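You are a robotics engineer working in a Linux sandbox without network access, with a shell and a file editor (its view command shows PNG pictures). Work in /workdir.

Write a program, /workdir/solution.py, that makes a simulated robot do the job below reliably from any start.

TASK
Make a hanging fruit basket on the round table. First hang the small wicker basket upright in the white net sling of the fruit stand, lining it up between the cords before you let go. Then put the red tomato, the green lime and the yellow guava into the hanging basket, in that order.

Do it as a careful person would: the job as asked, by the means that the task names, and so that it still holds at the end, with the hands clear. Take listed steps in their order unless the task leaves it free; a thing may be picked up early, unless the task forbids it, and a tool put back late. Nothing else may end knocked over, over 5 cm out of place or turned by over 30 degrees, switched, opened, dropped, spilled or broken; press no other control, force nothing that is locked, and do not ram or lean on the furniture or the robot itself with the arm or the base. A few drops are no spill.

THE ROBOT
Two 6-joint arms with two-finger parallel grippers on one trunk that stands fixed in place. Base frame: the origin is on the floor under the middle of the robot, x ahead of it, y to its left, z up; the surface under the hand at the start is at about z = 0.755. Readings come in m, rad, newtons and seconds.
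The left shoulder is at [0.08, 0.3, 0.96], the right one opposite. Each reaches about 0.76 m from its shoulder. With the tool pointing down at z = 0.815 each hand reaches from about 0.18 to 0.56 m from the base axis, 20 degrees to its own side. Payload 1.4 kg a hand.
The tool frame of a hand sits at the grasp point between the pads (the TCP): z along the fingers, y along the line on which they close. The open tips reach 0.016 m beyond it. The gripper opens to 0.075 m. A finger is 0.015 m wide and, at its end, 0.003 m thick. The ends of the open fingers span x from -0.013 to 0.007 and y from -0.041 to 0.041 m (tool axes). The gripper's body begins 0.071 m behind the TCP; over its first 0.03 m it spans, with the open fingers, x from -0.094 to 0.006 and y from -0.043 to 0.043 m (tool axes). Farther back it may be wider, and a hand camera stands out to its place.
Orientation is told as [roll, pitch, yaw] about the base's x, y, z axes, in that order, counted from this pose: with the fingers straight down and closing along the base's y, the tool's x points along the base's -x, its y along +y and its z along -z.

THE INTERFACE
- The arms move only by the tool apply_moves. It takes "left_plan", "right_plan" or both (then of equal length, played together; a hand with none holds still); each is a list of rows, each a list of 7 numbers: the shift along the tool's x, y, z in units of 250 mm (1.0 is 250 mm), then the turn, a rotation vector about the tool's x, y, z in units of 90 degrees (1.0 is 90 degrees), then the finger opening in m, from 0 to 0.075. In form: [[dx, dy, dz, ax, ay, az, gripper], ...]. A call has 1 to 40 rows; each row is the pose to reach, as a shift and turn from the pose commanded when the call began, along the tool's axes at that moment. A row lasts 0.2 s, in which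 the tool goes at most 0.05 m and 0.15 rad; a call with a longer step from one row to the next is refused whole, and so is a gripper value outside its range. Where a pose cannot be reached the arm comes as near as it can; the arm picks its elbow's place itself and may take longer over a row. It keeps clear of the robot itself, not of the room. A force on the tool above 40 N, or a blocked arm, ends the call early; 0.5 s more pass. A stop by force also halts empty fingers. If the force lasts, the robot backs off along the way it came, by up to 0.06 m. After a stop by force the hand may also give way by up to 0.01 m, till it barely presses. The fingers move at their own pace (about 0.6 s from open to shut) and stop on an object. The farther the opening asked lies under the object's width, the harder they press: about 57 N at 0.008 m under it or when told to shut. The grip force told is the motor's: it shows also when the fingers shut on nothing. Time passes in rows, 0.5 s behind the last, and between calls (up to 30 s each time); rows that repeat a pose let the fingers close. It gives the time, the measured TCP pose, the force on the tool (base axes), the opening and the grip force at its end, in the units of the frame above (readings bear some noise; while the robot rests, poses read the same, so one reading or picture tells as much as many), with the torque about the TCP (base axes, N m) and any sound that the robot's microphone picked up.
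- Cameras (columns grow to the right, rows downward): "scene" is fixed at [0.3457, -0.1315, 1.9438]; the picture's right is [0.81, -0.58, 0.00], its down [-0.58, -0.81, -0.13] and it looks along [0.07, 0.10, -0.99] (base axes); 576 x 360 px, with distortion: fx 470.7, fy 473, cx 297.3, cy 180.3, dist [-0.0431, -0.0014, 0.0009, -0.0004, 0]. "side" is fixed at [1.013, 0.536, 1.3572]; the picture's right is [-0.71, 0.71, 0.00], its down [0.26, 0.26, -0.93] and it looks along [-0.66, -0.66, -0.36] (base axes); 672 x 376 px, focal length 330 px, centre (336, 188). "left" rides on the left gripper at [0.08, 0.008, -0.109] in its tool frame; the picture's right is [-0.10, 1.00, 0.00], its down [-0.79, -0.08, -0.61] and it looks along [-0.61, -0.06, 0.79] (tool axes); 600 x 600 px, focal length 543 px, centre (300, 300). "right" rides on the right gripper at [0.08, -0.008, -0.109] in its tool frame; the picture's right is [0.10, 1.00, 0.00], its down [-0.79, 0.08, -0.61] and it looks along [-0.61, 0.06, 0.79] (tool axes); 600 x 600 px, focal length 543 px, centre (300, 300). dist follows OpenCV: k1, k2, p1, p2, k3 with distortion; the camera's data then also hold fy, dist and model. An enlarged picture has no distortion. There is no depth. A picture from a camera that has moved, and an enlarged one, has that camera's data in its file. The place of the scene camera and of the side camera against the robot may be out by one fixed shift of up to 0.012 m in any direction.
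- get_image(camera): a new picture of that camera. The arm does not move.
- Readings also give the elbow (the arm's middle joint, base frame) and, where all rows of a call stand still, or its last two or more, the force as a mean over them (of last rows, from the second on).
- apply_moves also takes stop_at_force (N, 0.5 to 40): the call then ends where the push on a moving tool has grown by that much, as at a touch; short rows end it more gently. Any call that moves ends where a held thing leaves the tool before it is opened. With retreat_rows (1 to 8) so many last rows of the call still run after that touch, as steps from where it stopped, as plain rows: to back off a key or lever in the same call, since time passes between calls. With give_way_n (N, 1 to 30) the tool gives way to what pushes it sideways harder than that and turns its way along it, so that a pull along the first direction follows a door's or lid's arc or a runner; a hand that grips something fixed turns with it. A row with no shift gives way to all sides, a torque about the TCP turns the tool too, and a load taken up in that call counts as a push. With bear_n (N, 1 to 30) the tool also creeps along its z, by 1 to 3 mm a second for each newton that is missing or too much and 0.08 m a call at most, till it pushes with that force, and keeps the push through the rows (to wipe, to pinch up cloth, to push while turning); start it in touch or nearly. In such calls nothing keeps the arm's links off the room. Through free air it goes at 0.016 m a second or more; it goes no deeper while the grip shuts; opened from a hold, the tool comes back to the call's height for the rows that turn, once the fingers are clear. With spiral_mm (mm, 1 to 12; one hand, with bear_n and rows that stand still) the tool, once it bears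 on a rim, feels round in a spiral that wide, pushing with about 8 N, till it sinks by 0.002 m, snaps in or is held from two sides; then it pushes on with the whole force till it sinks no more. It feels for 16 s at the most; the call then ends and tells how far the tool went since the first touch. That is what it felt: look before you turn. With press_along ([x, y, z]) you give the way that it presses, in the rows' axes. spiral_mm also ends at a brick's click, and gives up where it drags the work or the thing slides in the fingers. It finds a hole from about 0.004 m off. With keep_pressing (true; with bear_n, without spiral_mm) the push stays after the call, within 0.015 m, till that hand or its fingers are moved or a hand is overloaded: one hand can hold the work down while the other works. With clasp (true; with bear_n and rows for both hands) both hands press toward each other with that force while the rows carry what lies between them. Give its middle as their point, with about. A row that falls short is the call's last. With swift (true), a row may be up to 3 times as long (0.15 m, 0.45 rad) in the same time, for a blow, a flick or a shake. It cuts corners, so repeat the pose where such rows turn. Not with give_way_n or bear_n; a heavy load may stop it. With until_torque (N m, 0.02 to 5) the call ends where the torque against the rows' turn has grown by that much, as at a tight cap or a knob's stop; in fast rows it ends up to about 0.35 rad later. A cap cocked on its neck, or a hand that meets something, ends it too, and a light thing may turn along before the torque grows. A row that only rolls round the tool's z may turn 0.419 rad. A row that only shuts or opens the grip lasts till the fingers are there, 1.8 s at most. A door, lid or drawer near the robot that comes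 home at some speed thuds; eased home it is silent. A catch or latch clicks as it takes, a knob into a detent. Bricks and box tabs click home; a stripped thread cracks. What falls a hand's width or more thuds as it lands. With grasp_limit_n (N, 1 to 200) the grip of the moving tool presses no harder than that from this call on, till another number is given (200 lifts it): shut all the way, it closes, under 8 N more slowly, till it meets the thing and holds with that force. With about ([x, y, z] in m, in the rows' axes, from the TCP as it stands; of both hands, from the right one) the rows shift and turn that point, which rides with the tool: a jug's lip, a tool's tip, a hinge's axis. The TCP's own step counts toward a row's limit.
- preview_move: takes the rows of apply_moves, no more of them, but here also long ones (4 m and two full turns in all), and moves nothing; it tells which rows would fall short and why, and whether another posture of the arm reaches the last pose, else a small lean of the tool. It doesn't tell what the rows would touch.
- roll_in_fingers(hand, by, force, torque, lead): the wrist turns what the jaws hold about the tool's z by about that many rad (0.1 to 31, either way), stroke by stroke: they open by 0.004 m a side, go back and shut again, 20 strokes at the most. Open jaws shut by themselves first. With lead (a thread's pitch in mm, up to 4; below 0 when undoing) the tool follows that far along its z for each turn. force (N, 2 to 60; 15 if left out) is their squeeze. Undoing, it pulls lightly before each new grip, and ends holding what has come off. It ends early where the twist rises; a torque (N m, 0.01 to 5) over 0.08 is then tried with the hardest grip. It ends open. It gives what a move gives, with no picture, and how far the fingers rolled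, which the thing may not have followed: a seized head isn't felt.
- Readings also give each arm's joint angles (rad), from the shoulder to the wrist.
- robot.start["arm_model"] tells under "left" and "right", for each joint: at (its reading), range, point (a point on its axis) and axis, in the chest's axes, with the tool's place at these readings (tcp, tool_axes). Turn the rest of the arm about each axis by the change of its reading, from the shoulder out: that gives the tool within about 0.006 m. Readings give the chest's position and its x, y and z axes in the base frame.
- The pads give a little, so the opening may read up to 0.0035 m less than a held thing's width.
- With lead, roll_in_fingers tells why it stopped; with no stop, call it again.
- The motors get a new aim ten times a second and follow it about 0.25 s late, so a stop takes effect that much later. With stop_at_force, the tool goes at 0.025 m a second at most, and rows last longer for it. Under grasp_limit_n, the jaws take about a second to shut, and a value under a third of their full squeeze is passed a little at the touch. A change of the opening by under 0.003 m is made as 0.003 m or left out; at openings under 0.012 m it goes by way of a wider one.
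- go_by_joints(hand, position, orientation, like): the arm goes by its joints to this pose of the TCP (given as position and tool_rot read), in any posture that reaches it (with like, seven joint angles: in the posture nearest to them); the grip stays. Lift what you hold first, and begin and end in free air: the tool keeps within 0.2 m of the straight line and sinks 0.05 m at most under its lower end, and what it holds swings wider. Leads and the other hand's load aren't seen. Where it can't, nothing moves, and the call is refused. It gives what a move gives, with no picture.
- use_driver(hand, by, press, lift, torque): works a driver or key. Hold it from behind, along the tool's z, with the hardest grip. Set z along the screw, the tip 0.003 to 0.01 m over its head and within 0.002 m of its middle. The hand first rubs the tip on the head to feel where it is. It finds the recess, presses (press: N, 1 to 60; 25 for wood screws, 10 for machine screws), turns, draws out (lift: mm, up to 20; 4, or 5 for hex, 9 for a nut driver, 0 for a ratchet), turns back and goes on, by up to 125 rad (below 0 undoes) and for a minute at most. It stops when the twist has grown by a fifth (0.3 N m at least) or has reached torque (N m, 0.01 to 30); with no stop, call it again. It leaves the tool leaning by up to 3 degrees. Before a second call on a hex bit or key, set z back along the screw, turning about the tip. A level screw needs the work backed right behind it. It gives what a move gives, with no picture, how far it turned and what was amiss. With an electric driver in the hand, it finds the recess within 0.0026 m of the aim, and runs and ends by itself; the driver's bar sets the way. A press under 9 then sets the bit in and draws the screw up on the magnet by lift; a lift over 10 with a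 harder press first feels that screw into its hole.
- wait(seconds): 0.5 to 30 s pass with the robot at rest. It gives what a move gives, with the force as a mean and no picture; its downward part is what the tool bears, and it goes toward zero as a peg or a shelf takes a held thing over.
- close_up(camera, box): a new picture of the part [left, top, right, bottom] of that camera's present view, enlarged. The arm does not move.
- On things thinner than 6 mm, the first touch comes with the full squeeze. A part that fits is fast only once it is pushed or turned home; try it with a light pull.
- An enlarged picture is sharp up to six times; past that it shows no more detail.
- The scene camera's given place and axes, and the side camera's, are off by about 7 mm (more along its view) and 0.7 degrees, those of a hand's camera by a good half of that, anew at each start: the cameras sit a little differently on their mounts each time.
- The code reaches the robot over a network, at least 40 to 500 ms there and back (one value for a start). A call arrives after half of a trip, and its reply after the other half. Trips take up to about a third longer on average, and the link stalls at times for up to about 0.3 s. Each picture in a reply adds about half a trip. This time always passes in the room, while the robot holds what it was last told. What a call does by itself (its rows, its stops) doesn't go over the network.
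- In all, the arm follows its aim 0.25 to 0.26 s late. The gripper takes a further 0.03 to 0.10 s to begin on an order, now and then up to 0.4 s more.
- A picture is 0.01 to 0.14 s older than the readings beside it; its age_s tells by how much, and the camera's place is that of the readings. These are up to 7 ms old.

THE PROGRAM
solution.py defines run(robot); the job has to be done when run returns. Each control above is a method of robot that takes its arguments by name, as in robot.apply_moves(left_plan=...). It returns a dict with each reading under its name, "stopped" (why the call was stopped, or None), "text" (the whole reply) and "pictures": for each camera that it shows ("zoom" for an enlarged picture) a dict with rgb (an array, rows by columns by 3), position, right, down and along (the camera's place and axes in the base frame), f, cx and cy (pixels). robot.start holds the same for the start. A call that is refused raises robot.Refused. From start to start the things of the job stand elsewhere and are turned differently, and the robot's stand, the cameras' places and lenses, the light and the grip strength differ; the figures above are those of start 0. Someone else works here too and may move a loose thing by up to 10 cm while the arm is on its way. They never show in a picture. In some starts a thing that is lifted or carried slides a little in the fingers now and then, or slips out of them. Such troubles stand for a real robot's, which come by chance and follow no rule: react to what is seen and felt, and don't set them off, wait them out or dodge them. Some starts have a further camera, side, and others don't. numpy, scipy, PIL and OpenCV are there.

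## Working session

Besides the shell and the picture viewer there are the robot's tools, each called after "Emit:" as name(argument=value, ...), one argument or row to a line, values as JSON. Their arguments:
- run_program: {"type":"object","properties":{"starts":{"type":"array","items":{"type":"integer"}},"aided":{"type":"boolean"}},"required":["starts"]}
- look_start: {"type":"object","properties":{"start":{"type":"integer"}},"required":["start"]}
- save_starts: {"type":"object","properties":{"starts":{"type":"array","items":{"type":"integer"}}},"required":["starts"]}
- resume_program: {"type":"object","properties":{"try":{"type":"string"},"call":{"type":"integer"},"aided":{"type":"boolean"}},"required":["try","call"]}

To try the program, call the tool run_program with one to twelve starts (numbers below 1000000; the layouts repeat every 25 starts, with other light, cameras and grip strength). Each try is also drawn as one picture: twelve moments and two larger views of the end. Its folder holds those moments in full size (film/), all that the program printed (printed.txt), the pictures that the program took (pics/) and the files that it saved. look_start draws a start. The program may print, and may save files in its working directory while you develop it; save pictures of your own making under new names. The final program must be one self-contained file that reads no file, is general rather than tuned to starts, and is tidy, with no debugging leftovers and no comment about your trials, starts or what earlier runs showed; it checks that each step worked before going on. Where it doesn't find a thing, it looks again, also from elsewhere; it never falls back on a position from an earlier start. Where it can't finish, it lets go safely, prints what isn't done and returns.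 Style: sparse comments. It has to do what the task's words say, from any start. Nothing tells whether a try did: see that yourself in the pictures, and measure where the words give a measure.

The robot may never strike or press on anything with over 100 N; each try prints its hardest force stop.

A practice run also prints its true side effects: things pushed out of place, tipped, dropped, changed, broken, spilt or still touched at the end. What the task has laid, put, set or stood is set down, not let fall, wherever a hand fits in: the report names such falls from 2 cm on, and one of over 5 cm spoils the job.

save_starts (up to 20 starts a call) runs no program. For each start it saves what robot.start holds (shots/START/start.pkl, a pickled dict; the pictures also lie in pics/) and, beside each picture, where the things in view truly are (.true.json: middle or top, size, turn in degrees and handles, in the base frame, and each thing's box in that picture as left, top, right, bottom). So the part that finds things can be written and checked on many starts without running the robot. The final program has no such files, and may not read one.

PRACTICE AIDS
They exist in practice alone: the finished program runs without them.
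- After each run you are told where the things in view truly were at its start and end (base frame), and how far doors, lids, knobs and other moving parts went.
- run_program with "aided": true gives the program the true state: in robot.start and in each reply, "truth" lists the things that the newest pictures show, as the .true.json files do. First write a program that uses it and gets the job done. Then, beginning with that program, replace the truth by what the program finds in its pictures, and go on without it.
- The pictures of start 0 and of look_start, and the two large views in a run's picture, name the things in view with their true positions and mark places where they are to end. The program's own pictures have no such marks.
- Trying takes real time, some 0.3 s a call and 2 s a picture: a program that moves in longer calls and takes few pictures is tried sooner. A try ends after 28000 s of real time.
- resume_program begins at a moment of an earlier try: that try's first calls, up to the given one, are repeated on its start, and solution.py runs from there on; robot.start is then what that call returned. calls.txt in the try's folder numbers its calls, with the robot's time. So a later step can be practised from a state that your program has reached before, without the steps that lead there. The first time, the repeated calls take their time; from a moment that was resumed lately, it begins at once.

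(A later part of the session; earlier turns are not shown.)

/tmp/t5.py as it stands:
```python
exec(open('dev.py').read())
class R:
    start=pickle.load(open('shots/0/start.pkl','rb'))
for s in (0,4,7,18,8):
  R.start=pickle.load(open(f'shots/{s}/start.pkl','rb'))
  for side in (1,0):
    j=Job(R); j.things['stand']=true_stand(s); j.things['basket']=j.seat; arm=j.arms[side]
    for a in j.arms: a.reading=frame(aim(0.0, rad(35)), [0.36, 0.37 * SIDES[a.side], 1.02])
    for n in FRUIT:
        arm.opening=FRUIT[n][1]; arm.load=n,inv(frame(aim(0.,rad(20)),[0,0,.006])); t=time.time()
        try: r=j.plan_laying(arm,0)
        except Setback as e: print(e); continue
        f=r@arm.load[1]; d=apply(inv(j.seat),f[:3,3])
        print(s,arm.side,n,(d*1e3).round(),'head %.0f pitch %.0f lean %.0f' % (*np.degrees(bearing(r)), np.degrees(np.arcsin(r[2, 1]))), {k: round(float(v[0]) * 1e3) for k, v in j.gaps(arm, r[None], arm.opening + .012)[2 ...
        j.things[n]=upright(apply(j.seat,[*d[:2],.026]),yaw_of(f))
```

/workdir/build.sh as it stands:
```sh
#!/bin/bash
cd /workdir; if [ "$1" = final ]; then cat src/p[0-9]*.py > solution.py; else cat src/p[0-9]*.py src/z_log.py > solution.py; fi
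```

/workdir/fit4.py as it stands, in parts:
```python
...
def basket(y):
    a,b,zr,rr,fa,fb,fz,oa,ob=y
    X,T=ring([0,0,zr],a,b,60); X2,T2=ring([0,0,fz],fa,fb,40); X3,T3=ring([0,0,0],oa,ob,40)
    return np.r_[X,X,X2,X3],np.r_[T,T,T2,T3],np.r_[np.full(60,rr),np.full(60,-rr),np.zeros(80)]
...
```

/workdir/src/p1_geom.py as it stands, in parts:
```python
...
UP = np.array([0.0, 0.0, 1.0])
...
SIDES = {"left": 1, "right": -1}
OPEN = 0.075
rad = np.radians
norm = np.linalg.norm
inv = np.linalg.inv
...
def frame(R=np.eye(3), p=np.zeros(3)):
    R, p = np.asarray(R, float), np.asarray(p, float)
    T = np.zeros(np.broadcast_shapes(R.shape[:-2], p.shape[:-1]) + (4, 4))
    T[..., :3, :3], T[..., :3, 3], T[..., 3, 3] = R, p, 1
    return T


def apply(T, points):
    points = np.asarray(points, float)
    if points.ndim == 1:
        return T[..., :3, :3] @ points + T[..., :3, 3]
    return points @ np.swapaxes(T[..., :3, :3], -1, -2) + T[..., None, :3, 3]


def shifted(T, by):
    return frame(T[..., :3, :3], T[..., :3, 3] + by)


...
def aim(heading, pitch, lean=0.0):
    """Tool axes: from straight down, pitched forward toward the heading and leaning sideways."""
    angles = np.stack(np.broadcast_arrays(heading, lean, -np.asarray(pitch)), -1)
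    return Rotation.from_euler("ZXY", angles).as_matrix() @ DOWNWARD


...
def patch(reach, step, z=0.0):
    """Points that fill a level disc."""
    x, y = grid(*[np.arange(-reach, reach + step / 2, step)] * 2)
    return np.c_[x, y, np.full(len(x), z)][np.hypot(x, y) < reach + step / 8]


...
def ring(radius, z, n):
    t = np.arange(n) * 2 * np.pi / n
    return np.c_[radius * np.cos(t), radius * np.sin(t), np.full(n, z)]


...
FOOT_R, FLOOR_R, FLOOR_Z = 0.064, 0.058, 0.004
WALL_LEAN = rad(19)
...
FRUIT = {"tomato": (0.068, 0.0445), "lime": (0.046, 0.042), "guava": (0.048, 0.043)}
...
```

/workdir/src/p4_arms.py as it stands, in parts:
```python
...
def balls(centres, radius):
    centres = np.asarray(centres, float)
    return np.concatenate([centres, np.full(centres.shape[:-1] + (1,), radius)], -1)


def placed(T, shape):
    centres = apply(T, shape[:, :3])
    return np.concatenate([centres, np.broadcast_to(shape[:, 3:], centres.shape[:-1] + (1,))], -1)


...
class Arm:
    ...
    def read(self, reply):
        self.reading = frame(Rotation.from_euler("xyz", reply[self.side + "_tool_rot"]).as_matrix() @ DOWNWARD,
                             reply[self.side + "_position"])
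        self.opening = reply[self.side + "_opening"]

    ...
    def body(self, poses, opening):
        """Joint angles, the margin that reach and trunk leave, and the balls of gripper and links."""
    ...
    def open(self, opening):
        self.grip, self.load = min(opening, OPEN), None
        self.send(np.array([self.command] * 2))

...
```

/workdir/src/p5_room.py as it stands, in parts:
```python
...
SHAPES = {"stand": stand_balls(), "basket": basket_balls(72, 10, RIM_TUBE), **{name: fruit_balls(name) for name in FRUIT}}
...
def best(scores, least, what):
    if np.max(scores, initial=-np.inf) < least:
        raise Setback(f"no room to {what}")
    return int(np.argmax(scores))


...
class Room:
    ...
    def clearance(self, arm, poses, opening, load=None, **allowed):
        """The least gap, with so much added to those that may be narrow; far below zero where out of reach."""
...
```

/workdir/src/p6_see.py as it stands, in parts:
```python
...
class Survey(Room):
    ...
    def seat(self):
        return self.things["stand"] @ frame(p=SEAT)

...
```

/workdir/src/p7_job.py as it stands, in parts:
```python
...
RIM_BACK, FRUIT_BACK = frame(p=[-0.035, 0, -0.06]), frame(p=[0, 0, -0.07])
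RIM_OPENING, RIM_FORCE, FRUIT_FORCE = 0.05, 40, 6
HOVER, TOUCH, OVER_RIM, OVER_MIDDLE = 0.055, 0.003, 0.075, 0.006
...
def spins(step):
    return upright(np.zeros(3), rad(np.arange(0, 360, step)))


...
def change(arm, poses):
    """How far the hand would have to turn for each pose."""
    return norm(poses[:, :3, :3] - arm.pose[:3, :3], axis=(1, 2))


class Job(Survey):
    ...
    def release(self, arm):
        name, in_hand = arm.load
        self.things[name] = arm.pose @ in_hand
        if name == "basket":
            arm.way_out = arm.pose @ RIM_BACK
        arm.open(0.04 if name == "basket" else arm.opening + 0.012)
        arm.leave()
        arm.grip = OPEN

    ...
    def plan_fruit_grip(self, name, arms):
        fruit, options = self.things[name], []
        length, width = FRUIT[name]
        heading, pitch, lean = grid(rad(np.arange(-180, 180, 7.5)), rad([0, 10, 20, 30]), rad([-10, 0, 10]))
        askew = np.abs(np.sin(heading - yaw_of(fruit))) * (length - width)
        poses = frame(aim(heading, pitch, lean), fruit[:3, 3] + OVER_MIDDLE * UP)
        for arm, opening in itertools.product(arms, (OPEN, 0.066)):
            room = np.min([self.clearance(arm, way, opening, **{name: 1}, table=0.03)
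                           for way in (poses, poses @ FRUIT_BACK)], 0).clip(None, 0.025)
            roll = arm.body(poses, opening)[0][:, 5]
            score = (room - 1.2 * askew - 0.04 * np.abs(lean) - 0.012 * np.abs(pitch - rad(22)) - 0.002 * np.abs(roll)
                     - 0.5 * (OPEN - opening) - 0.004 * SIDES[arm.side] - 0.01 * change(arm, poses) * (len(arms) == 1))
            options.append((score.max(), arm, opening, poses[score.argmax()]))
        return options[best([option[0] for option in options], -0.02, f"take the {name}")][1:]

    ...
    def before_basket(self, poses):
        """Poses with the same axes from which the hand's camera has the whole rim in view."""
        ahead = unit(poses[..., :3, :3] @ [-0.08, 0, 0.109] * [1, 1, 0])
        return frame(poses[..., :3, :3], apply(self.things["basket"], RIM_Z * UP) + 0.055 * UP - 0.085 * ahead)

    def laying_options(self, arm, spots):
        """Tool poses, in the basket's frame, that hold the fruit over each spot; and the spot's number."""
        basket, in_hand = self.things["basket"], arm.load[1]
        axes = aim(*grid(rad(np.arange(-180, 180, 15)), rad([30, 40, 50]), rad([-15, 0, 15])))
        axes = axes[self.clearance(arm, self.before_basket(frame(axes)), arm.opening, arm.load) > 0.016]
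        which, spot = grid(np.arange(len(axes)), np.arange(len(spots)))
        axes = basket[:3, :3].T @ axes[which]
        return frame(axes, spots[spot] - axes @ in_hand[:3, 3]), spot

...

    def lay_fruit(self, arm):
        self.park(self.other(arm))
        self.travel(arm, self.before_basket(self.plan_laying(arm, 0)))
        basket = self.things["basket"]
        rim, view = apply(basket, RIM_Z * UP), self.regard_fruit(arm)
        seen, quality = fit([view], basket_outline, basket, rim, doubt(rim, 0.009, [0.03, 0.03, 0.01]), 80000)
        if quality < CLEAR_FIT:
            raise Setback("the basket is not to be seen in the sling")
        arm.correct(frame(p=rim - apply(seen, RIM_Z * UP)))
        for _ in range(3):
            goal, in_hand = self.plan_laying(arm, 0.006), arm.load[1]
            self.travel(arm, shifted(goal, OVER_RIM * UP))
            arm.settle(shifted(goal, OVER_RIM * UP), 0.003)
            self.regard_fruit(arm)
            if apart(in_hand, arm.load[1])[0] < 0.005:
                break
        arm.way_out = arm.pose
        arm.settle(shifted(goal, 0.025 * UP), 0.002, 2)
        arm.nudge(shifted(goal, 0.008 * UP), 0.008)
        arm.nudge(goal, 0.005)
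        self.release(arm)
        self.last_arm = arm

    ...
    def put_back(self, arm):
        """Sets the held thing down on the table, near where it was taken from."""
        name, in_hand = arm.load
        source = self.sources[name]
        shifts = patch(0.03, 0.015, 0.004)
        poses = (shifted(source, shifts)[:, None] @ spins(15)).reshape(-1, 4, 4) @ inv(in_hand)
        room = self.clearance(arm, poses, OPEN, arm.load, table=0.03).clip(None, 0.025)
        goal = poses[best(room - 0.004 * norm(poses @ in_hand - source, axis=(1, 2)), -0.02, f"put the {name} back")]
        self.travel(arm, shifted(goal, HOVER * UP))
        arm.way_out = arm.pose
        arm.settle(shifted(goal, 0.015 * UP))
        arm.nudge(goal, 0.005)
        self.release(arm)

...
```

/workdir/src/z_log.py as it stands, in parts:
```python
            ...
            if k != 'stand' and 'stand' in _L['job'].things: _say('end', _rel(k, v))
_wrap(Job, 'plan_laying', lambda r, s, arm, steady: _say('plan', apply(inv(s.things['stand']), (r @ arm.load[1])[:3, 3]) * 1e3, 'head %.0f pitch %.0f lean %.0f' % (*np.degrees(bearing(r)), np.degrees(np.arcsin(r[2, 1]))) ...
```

```bash
cd /workdir && python - <<'EOF'
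def sub(path, old, new):
    s=open(path).read(); assert s.count(old)==1,(path,old,s.count(old)); open(path,'w').write(s.replace(old,new))
def between(path,a,b,new):
    s=open(path).read(); i=s.index(a); j=s.index(b,i); open(path,'w').write(s[:i]+new+s[j:])
p='src/p7_job.py'
between(p,"    def laying_options","    def lay_fruit",'''    def rate_laying(self, arm, options):
        """Tool poses for options (heading, pitch, lean, x, y, drop), rated by room, depth and what they leave free."""
        (name, in_hand), basket = arm.load, self.things["basket"]
        radius, inside = FRUIT[name][1] / 2, list(filter(self.aloft, FRUIT))
        others = np.vstack([placed(inv(basket) @ self.things[each], SHAPES[each]) for each in inside] + [balls([[1, 0, 0]], 0)])
        axes = basket[:3, :3].T @ aim(*options.T[:3])
        poses = frame(axes, options[:, 3:] * [1, 1, 0] + (FLOOR_Z + radius) * UP - axes @ in_hand[:3, 3])
        fruit = placed(poses @ in_hand, SHAPES[name])
        beside, touch = norm(fruit[:, :, None, :2] - others[:, :2], axis=-1), radius + others[:, 3] - 0.001
        on_others = np.where(beside < touch, others[:, 2] + np.sqrt(np.maximum(touch ** 2 - beside ** 2, 0)), 0).max(-1)
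        on_wall = FLOOR_Z + ((norm(fruit[..., :2], axis=-1) - FLOOR_R) * np.cos(WALL_LEAN) + radius + 0.003) / np.sin(WALL_LEAN)
        raised = (np.maximum(on_others, on_wall).clip(FLOOR_Z + radius) - fruit[..., 2]).max(1) + options[:, 5]
        poses = basket @ shifted(poses, np.outer(raised, UP))
        room = self.clearance(arm, poses, arm.opening + PLAY, basket=0.006, stand=-0.002, **{each: 0.014 for each in inside})
        room = np.min([room, self.clearance(arm, self.before_basket(poses), arm.opening, arm.load) - 0.002,
                       0.014 + arm.body(shifted(poses, OVER_RIM * UP), OPEN)[1]], 0)
        score = room.clip(None, 0.019) + room.clip(None, 0.013) - 0.35 * raised
        spots, to_come = ring(0.03, 0, 16)[:, :2], len(FRUIT) - len(inside) - 1
        if to_come:
            free = np.minimum(norm(fruit[:, :, None, :2] - spots, axis=-1).min(1), norm(others[:, None, :2] - spots, axis=-1).min(0))
            spare = free if to_come == 1 else np.minimum(free, np.roll(free, 4, 1))
            score += 0.5 * (spare.max(1).clip(None, 0.05) - 0.05)
        return poses, score

    def plan_laying(self, arm, steady):
        random = np.random.default_rng(0)
        low, high = np.array([[-2, 0.4, -0.42, -0.036, -0.036, 0.005], [2, 1, 0.42, 0.036, 0.036, 0.01]])
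        options = random.uniform(low, high, (8000, 6))
        for spread in (0.08, 0.04, 0.02, 0):
            poses, score = self.rate_laying(arm, options)
            score -= steady * change(arm, poses)
            kept = options[np.argsort(-score)[:40]]
            options = np.vstack([kept, np.repeat(kept, 30, 0) + spread * (high - low) * random.standard_normal((1200, 6))]).clip(low, high)
        return poses[best(score, -0.005, f"lay the {arm.load[0]} in the basket")]

''')
sub(p,"RIM_OPENING, RIM_FORCE, FRUIT_FORCE = 0.05, 40, 6","RIM_OPENING, PLAY, RIM_FORCE, FRUIT_FORCE = 0.05, 0.01, 40, 6")
sub(p,"arm.opening + 0.012)","arm.opening + PLAY)")
sub(p,"rad([0, 10, 20, 30]), rad([-10, 0, 10]))","rad([0, 10, 20, 30, 40]), rad([-10, 0, 10]))")
sub(p,"- 0.5 * (OPEN - opening) - 0.004 * SIDES[arm.side] - 0.01 * change(arm, poses) * (len(arms) == 1))","""- 0.5 * (OPEN - opening) - 0.01 * change(arm, poses) * (len(arms) == 1)
                     + 0.1 * SIDES[arm.side] * np.clip(self.seat[1, 3] - 0.1, -0.2, 0.2))""")
sub(p,"-0.02, f\"take the {name}\")","-0.04, f\"take the {name}\")")
sub(p,'''        """Sets the held thing down on the table, near where it was taken from."""
        name, in_hand = arm.load
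        source = self.sources[name]
        shifts = patch(0.03, 0.015, 0.004)
        poses = (shifted(source, shifts)[:, None] @ spins(15)).reshape(-1, 4, 4) @ inv(in_hand)
        room = self.clearance(arm, poses, OPEN, arm.load, table=0.03).clip(None, 0.025)
        goal = poses[best(room - 0.004 * norm(poses @ in_hand - source, axis=(1, 2)), -0.02, f"put the {name} back")]
''','''        """Sets the held thing down on the table: in front of the stand if there is room, else where it came from."""
        name, in_hand = arm.load
        source, middle = self.sources[name], apply(self.things["stand"], [0.26, 0.05, 0])
        places = np.vstack([source[:3, 3], [*middle[:2], source[2, 3]] + patch(0.06, 0.02)]) + 0.004 * UP
        poses = (frame(p=places)[:, None] @ spins(15)).reshape(-1, 4, 4) @ inv(in_hand)
        room = np.minimum(*[self.clearance(arm, way, OPEN, arm.load, table=0.03) for way in (poses, shifted(poses, HOVER * UP))])
        score = room.clip(None, 0.02) - 0.05 * norm((poses[:, :3, 3] - middle)[:, :2], axis=1) - 0.003 * change(arm, poses)
        goal = poses[best(score, -0.03, f"put the {name} back")]
''')
EOF
sed -i 's/arm.opening + .012/arm.opening + PLAY/' src/z_log.py /tmp/t5.py; sed -i 's/for s in (0,4,7,18,8)/for s in (0,4,18,22,11)/' /tmp/t5.py; python /tmp/t5.py; ./build.sh
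```

```text
0 right tomato [ 10. -25.  36.] head 30 pitch 47 lean 24 {'basket': 13} 2.4s
0 right lime [-30. -13.  43.] head -28 pitch 52 lean 15 {'basket': 13, 'tomato': 11} 2.4s
0 right guava [-7. 22. 45.] head 46 pitch 39 lean -3 {'basket': 13, 'tomato': 5, 'lime': 6} 2.4s
0 left tomato [-27.  14.  38.] head -35 pitch 59 lean -24 {'basket': 10} 1.5s
0 left lime [20. 16. 58.] head -53 pitch 56 lean -8 {'basket': 14, 'tomato': 19} 1.6s
0 left guava [ 16. -18.  58.] head -25 pitch 58 lean 7 {'basket': 13, 'tomato': 6, 'lime': 7} 1.5s
4 right tomato [ -9. -25.  35.] head 61 pitch 45 lean -24 {'basket': 13} 2.2s
4 right lime [-20.  25.  52.] head 40 pitch 42 lean -15 {'basket': 14, 'tomato': 10} 2.3s
4 right guava [26. -5. 49.] head -2 pitch 45 lean 10 {'basket': 13, 'tomato': 5, 'lime': 5} 2.6s
4 left tomato [ 26. -20.  48.] head -44 pitch 58 lean 10 {'basket': 2} 1.3s
4 left lime [34. 15. 54.] head -39 pitch 57 lean -6 {'basket': 5, 'tomato': -5} 1.2s
4 left guava [29. 31. 73.] head -27 pitch 60 lean -24 {'basket': 7, 'tomato': 15, 'lime': 7} 1.2s
18 right tomato [ -3. -32.  37.] head 65 pitch 50 lean -24 {'stand': 29, 'basket': 12} 2.0s
18 right lime [-22.  16.  48.] head 38 pitch 48 lean -12 {'basket': 12, 'tomato': 5} 2.1s
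18 right guava [27. -3. 53.] head 16 pitch 48 lean 12 {'basket': 13, 'tomato': 6, 'lime': 5} 2.1s
18 left tomato [-31.   5.  38.] head -21 pitch 60 lean -24 {'basket': 10} 1.5s
18 left lime [11. 23. 57.] head -31 pitch 56 lean -9 {'basket': 13, 'tomato': 17} 1.6s
18 left guava [ 11. -13.  58.] head -26 pitch 57 lean 3 {'basket': 13, 'tomato': 5, 'lime': 6} 1.5s
22 right tomato [ -8. -31.  39.] head -1 pitch 60 lean 24 {'basket': 11} 1.6s
22 right lime [26.  3. 56.] head 36 pitch 57 lean 10 {'basket': 13, 'tomato': 7} 1.7s
22 right guava [-2. 22. 60.] head 45 pitch 57 lean -1 {'basket': 13, 'tomato': 29, 'lime': 5} 1.6s
22 left tomato [-28.  13.  38.] head -20 pitch 60 lean -23 {'stand': 30, 'basket': 9} 1.4s
22 left lime [15. 20. 58.] head -33 pitch 57 lean -7 {'basket': 13, 'tomato': 19} 1.4s
22 left guava [26. -9. 63.] head -31 pitch 57 lean 3 {'basket': 13, 'tomato': 18, 'lime': 5} 1.4s
11 right tomato [ -8. -30.  37.] head 3 pitch 54 lean 20 {'basket': 12} 1.8s
11 right lime [27.  5. 53.] head 29 pitch 51 lean 13 {'basket': 13, 'tomato': 8} 1.9s
11 right guava [-7. 11. 57.] head 20 pitch 57 lean -0 {'basket': 14, 'tomato': 7, 'lime': 5} 1.9s
11 left tomato [28. 15. 46.] head -34 pitch 58 lean -17 {'basket': 1} 1.1s
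11 left lime [36. 22. 78.] head -15 pitch 60 lean -24 {'basket': 6, 'tomato': 15} 1.1s
11 left guava [36. 30. 78.] head -12 pitch 60 lean -24 {'basket': 6, 'tomato': 12, 'lime': 14} 1.1s
```

```bash
cd /workdir && ls && wc -l src/*.py && cat build.sh && cat src/p1_geom.py src/p2_vision.py
```

```text
build.sh
dev.py
fit2.py
fit3.py
fit4.py
fit5.py
fitmodel.py
fruitset.py
mont.py
pics
runs
shots
solution.py
src
src_ctx2
start0
tbl.py
   65 src/base0.py
   20 src/base1.py
   20 src/e1.py
   36 src/e2.py
   50 src/e3.py
   10 src/e4.py
   13 src/e5.py
   10 src/e6.py
   27 src/e7.py
  185 src/p1_geom.py
  183 src/p2_vision.py
  149 src/p3_find.py
  197 src/p4_arms.py
  121 src/p5_room.py
  153 src/p6_see.py
  361 src/p7_job.py
   73 src/z_log.py
 1673 total
#!/bin/bash
cd /workdir; if [ "$1" = final ]; then cat src/p[0-9]*.py > solution.py; else cat src/p[0-9]*.py src/z_log.py > solution.py; fi
"""Hangs the wicker basket in the stand's sling, then puts the tomato, lime and guava into it."""
import contextlib
import itertools

import cv2
import numpy as np
from scipy.optimize import least_squares
from scipy.spatial import cKDTree
from scipy.spatial.transform import Rotation

UP = np.array([0.0, 0.0, 1.0])
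DOWNWARD = np.diag([-1.0, 1.0, -1.0])
TABLE_Z = 0.755
SIDES = {"left": 1, "right": -1}
OPEN = 0.075
rad = np.radians
norm = np.linalg.norm
inv = np.linalg.inv


class Setback(Exception):
    """A step did not work."""


# ---------------------------------------------------------------- poses (4 x 4, or stacks of them)

def unit(v):
    return v / np.maximum(norm(v, axis=-1, keepdims=True), 1e-12)


def turn(vector):
    return Rotation.from_rotvec(vector).as_matrix()


def turn_of(R):
    return Rotation.from_matrix(R).as_rotvec()


def frame(R=np.eye(3), p=np.zeros(3)):
    R, p = np.asarray(R, float), np.asarray(p, float)
    T = np.zeros(np.broadcast_shapes(R.shape[:-2], p.shape[:-1]) + (4, 4))
    T[..., :3, :3], T[..., :3, 3], T[..., 3, 3] = R, p, 1
    return T


def apply(T, points):
    points = np.asarray(points, float)
    if points.ndim == 1:
        return T[..., :3, :3] @ points + T[..., :3, 3]
    return points @ np.swapaxes(T[..., :3, :3], -1, -2) + T[..., None, :3, 3]


def shifted(T, by):
    return frame(T[..., :3, :3], T[..., :3, 3] + by)


def nudged(T, twist, pivot):
    """T turned about the pivot and shifted; twist is (shift, rotation vector)."""
    R = turn(twist[3:])
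    return frame(R, pivot - R @ pivot + twist[:3]) @ T


def upright(p, yaw):
    return frame(turn(np.multiply.outer(yaw, UP)), p)


def yaw_of(T):
    return np.arctan2(T[1, 0], T[0, 0])


def tilt_of(T):
    return np.arccos(np.clip(T[2, 2], -1, 1))


def apart(A, B):
    """Distance and angle between two poses."""
    return norm((A - B)[:3, 3]), norm(turn_of(A[:3, :3] @ B[:3, :3].T))


def aim(heading, pitch, lean=0.0):
    """Tool axes: from straight down, pitched forward toward the heading and leaning sideways."""
    angles = np.stack(np.broadcast_arrays(heading, lean, -np.asarray(pitch)), -1)
    return Rotation.from_euler("ZXY", angles).as_matrix() @ DOWNWARD


def line(A, B, step, step_turn):
    """Poses from A (left out) to B in equal steps."""
    d, w = B[:3, 3] - A[:3, 3], turn_of(B[:3, :3] @ A[:3, :3].T)
    n = int(np.ceil(max(norm(d) / step, norm(w) / step_turn, 1)))
    k = np.arange(1, n + 1)[:, None] / n
    return frame(turn(k * w) @ A[:3, :3], A[:3, 3] + k * d)


def grid(*axes):
    return [a.ravel() for a in np.meshgrid(*axes, indexing="ij")]


def patch(reach, step, z=0.0):
    """Points that fill a level disc."""
    x, y = grid(*[np.arange(-reach, reach + step / 2, step)] * 2)
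    return np.c_[x, y, np.full(len(x), z)][np.hypot(x, y) < reach + step / 8]


# ---------------------------------------------------------------- shapes of the things

def ring(radius, z, n):
    t = np.arange(n) * 2 * np.pi / n
    return np.c_[radius * np.cos(t), radius * np.sin(t), np.full(n, z)]


def round_way(points):
    return unit(np.cross(UP, points))


def sling_cord(half_width, sag):
    t = np.linspace(0, 1, 7)
    belly = 4 * t * (1 - t)
    return np.c_[-0.0358 + 0.2347 * t, half_width * belly, 0.3506 - 0.1095 * t - sag * belly]


def stand_bars():
    """Points, directions and radii of the stand's cords and poles; x runs from post to tip."""
    net = np.array([sling_cord(w, s) for w, s in
                    ((-0.055, 0.0748), (-0.0278, 0.1195), (0, 0.1345), (0.0278, 0.1195), (0.055, 0.0748))])
    parts = [(net[0], 0.0049, 0.012), (net[4], 0.0049, 0.012)]
    parts += [(cord[1:-1], 0.0026, 0.02) for cord in net[1:4]]
    parts += [(half[:, k], 0.0026, 0.02) for half in (net[:2], net[3:]) for k in range(1, 6)]
    parts += [([[-0.0561, 0, 0.03], [-0.0446, 0, 0.143], [-0.0369, 0, 0.253], [-0.0341, 0, 0.36]], 0.008, 0.018),
              ([[-0.0379, 0, 0.0967], [0.0214, 0, 0.0794], [0.1307, 0, 0.1145], net[0, 6]], 0.007, 0.018)]
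    rows = []
    for points, radius, step in parts:
        for a, b in itertools.pairwise(np.array(points, float)):
            n = max(1, round(norm(b - a) / step))
            rows += [[*(a + (b - a) * (k + 0.5) / n), *unit(b - a), radius] for k in range(n)]
    rows = np.array(rows)
    return rows[:, :3], rows[:, 3:6], rows[:, 6]


STAND_BARS = stand_bars()
STAND_Z = TABLE_Z + 0.004
BASE_RADIUS, BASE_HEIGHT = 0.084, 0.0165
SEAT = np.array([0.112, 0.0, 0.2315])

RIM_R, RIM_Z, RIM_TUBE = 0.0849, 0.063, 0.0043
FOOT_R, FLOOR_R, FLOOR_Z = 0.064, 0.058, 0.004
WALL_LEAN = rad(19)

# Length and width.
FRUIT = {"tomato": (0.068, 0.0445), "lime": (0.046, 0.042), "guava": (0.048, 0.043)}


def stand_outline(eye):
    base = ring(BASE_RADIUS, BASE_HEIGHT, 28)
    return [np.concatenate(pair) for pair in zip(STAND_BARS, (base, round_way(base), np.zeros(28)))]


def basket_outline(eye):
    """The rim, and what shows of floor, foot and wall to an eye given in the basket's frame."""
    def through_opening(points):
        at = points + (eye - points) * ((RIM_Z - points[:, 2]) / (eye[2] - points[:, 2]))[:, None]
        return np.hypot(at[:, 0], at[:, 1]) / RIM_R if eye[2] > RIM_Z else np.full(len(points), 9.0)

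    def facing(points):
        outward = np.cos(WALL_LEAN) * unit(points * [1, 1, 0]) - np.sin(WALL_LEAN) * UP
        return (outward * unit(eye - points)).sum(1)

    rim, floor, foot = ring(RIM_R, RIM_Z, 56), ring(FLOOR_R, FLOOR_Z, 36), ring(FOOT_R, 0, 36)
    shown = [(rim, round_way(rim), (facing(rim) > 0) | (eye[2] > RIM_Z), RIM_TUBE),
             (floor, round_way(floor), through_opening(floor) < 0.9, 0.0),
             (foot, round_way(foot), (facing(foot) > 0.1) & (through_opening(foot) > 1.1), 0.0)]
    low, high = ring(FOOT_R, 0, 180), ring(RIM_R, RIM_Z, 180)
    front = facing(low) > 0
    for k in np.flatnonzero(front != np.roll(front, 1)):
        points = low[k] + np.outer(np.linspace(0.1, 0.8, 6), high[k] - low[k])
        shown.append((points, np.tile(unit(high[k] - low[k]), (6, 1)), through_opening(points) > 1.1, 0.0))
    return [np.concatenate(part) for part in
            zip(*[(p[keep], d[keep], np.full(keep.sum(), r)) for p, d, keep, r in shown])]


def finger(opening, sign, levels):
    """Corners of slices through one finger, in the tool frame."""
    inner = opening / 2
    return np.array([[x, sign * y, 0.016 - 0.074 * t]
                     for t in levels for x in (0.005, -0.008 - 0.077 * t)
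                     for y in (inner, inner + 0.003 + 0.027 * t)])


# ---------------------------------------------------------------- pictures

class View:
    """One picture without distortion, with its camera's pose (axes: right, down, along)."""

    def __init__(self, picture):
        rgb = np.ascontiguousarray(picture["rgb"])
        self.f, self.centre = picture["f"], np.array([picture["cx"], picture["cy"]]) - 0.5
        if picture.get("dist") is not None:
            lens = np.array([[self.f, 0, self.centre[0]], [0, picture.get("fy", self.f), self.centre[1]], [0, 0, 1]])
            ideal = lens.copy()
            ideal[1, 1] = self.f
            rgb = cv2.undistort(rgb, lens, np.array(picture["dist"], float), None, ideal)
        self.rgb = cv2.GaussianBlur(rgb.astype(np.float32), (0, 0), 0.7)
        self.hsv = cv2.cvtColor(self.rgb / 255, cv2.COLOR_RGB2HSV)
        axes = np.array([picture["right"], picture["down"], picture["along"]], float).T
        self.pose = frame(turn(turn_of(axes)), picture["position"])
        self.free = np.ones(rgb.shape[:2], np.uint8)
        self.size = np.array(rgb.shape[1::-1])
        self._edges = {}

    @property
    def eye(self):
        return self.pose[:3, 3]

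    def project(self, points):
        local = (np.asarray(points) - self.eye) @ self.pose[:3, :3]
        depth = np.maximum(local[..., 2], 0.01)
        return self.centre + self.f * local[..., :2] / depth[..., None], depth

    def ray(self, pixel):
        flat = (np.asarray(pixel, float) - self.centre) / self.f
        return unit(np.concatenate([flat, np.ones_like(flat[..., :1])], -1) @ self.pose[:3, :3].T)

    def on_level(self, pixel, z):
        ray = self.ray(pixel)
        return self.eye + ray * ((z - self.eye[2]) / np.minimum(ray[..., 2], -1e-3))[..., None]

    def sample(self, image, pixels):
        flat = np.clip(pixels, -9, 9999).astype(np.float32).reshape(len(pixels), -1, 2)
        values = cv2.remap(image, flat[..., 0], flat[..., 1], cv2.INTER_LINEAR)
        return values.reshape(pixels.shape[:-1] + image.shape[2:])

    def shows(self, pixels):
        return (self.sample(self.free, pixels) > 0) & (pixels > 3).all(-1) & (pixels < self.size - 4).all(-1)

    def cover(self, points, grow):
        """Marks the part of the picture that a convex thing hides."""
        hull = cv2.convexHull(np.clip(self.project(points)[0], -4000, 4000).astype(np.int32))
        cv2.fillConvexPoly(self.free, hull, 0)
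        cv2.polylines(self.free, [hull], True, 0, 2 * grow)
        self._edges = {}

    def cover_gripper(self, tool, opening):
        for sign in (1, -1):
            self.cover(apply(tool, finger(opening, sign, (0, 1))), 12)
        self.cover(apply(tool, list(itertools.product((-0.094, 0.006), (-0.07, 0.07), (-0.056, -0.09)))), 12)

    def edges(self, blur):
        """For eight directions, how clearly an edge faces that way."""
        if not self._edges:
            gx, gy = (cv2.Sobel(self.rgb, -1, *order, scale=1 / 8) for order in ((1, 0), (0, 1)))
            x, y = np.meshgrid(np.arange(-5, 6), np.arange(-5, 6))
            maps = []
            for c, s in zip(np.cos(np.arange(8) * np.pi / 8), np.sin(np.arange(8) * np.pi / 8)):
                streak = np.exp(-(x * c + y * s) ** 2 / 0.7 - (y * c - x * s) ** 2 / 18)
                maps.append(norm(cv2.filter2D(gx * c + gy * s, -1, streak / streak.sum()), axis=2))
            maps = np.array(maps, np.float32)
            top = maps.max(0) + 1e-3
            maps = (maps / top) ** 6 * top / (top + 6)
            self._edges[0] = (maps - maps.mean(0)) * self.free
        if blur not in self._edges:
            maps = np.array([cv2.GaussianBlur(m, (0, 0), blur) for m in self._edges[0]])
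            maps[:, [0, -1]] = maps[:, :, [0, -1]] = 0
            self._edges[blur] = maps
        return self._edges[blur]


# ---------------------------------------------------------------- fitting an outline to pictures

class Outline:
    """A thing's outline as one view should show it, and how it moves with the thing's twist."""

    def __init__(self, view, shape, pose, pivot):
        points, directions, radii = shape(apply(inv(pose), view.eye))
        points, directions = apply(pose, points), directions @ pose[:3, :3].T
        self.view = view
        self.pixels, depth = view.project(points)
        self.along = unit(view.project(points + 1e-4 * directions)[0] - self.pixels)
        self.across = self.along[:, ::-1] * [-1, 1]
        self.half = radii * view.f / depth
        moves = [np.broadcast_to(e, points.shape) for e in np.eye(3)] + [np.cross(e, points - pivot) for e in np.eye(3)]
        self.motion = np.stack([(view.project(points + 1e-5 * m)[0] - self.pixels) / 1e-5 for m in moves], -1)
        self.slope = np.einsum("ni,nij->nj", self.across, self.motion)
        self.shown = view.shows(self.pixels)

    def support(self, twists, blur):
        maps = self.view.edges(blur)
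        width, height = self.view.size
        facing = np.round(np.arctan2(self.across[:, 1], self.across[:, 0]) * 8 / np.pi).astype(np.int32) % 8
        total = np.zeros(len(twists))
        for start in range(0, len(twists), 4000):
            chunk = twists[start:start + 4000].astype(np.float32)
            x, y = (chunk @ self.motion[:, k].T.astype(np.float32) for k in (0, 1))
            for sign in (1, -1):
                at = (self.pixels + sign * self.half[:, None] * self.across + 0.5).astype(np.float32)
                column = np.clip(x + at[:, 0], 0, width - 1).astype(np.int32)
                row = np.clip(y + at[:, 1], 0, height - 1).astype(np.int32)
                total[start:start + 4000] += maps.take((facing * height + row) * width + column).sum(1) / 2
        return total

    def match(self, window):
        """Offset of the best edge, or pair of edges for a cord, from each point; and its strength."""
        span = int(window + min(self.half.max(), 40) + 3)
        offsets = np.arange(-2 * span, 2 * span + 1) / 2
        strip = self.pixels[:, None] + self.across[:, None] * offsets[:, None]
        colours = np.mean([self.view.sample(self.view.rgb, strip + k * self.along[:, None])
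                           for k in (-3, -1.5, 0, 1.5, 3)], 0)
        rise = norm(np.gradient(colours, axis=1), axis=2) * 2
        near = cv2.dilate(rise, np.ones((1, 7), np.uint8))
        edge = (rise / (near + 1e-3)) ** 4 * rise / (rise + 6) * self.view.shows(strip)
        edge = cv2.GaussianBlur(edge, (7, 1), 1.2) * 1.2
        middle = np.flatnonzero(np.abs(offsets) <= window)
        gap = np.round(2 * np.minimum(self.half, 40)).astype(int)[:, None]
        first, second = (np.take_along_axis(edge, middle + sign * gap, 1) for sign in (-1, 1))
        score = 0.7 * np.sqrt(first * second) + 0.15 * (first + second)
        weight = (score * np.exp(-(offsets[middle] / window) ** 2)) ** 6 + 1e-12
        weight *= np.abs(np.arange(len(middle)) - weight.argmax(1)[:, None]) <= 3
        weight /= weight.sum(1, keepdims=True)
        return weight @ offsets[middle], (weight * score).sum(1) * self.shown


def doubt(pivot, shift, twist, about=None):
    """Covariance of a twist about the pivot, for errors in place and in turn about another point."""
    lever = np.zeros(3) if about is None else pivot - about
    mix = np.eye(6)
    mix[:3, 3:] = np.cross(np.eye(3), lever).T
    return mix @ np.diag(np.r_[np.ones(3) * shift, np.ones(3) * twist] ** 2) @ mix.T


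def polish(views, shape, guess, pivot, spread, twist):
    stiff = inv(spread)
    for window in (7, 6, 5, 4, 3, 3, 3):
        pose = nudged(guess, twist, pivot)
        outlines = [Outline(view, shape, pose, pivot + twist[:3]) for view in views]
        offset, strength = map(np.concatenate, zip(*[o.match(window) for o in outlines]))
        slope = np.concatenate([o.slope for o in outlines])
        step = np.zeros(6)
        for _ in range(4):
            weight = 0.5 * strength ** 2 / (1 + ((offset - slope @ step) / (window / 3)) ** 2) ** 2
            step = np.linalg.solve(stiff + (slope.T * weight) @ slope, (slope.T * weight) @ offset - stiff @ twist)
        twist = twist + step
    hit = strength * np.exp(-((offset - slope @ step) / 1.5) ** 2)
    shown = sum(o.shown.sum() for o in outlines)
    return twist, hit.sum() - 0.15 * shown - 0.5 * twist @ stiff @ twist, hit.sum() / max(shown, 30)


def fit(views, shape, guess, pivot, spread, samples=20000):
    """The pose near the guess whose outline lies best on the pictures' edges, and how well (0 to 1)."""
    random = np.random.default_rng(0)
    outlines = [Outline(view, shape, guess, pivot) for view in views]
    slope = np.concatenate([o.slope[o.shown] for o in outlines])
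    if len(slope) < 20:
        return guess, 0.0
    stiff, pixel = inv(spread), slope.T @ slope / len(slope)
    twists = random.standard_normal((samples, 6)) @ np.linalg.cholesky(spread).T * 1.2
    for blur, keep in ((4, 200), (3, 150), (2, 100), (1.5, 0)):
        score = sum(o.support(twists, blur) for o in outlines)
        score -= 0.15 * np.einsum("ni,ij,nj->n", twists, stiff, twists)
        twists = twists[np.argsort(-score)]
        if keep:
            jitter = np.linalg.cholesky(inv(4 * stiff + pixel * 3 / blur ** 2))
            twists = np.repeat(twists[:keep], 25, 0) + random.standard_normal((25 * keep, 6)) @ jitter.T
    results = []
    for _ in range(4):
        if len(twists):
            results.append(polish(views, shape, guess, pivot, spread, twists[0]))
            away = twists - twists[0]
            twists = twists[np.einsum("ni,ij,nj->n", away, pixel, away) > 9]
    twist, _, quality = max(results, key=lambda result: result[1])
    return nudged(guess, twist, pivot), quality
```

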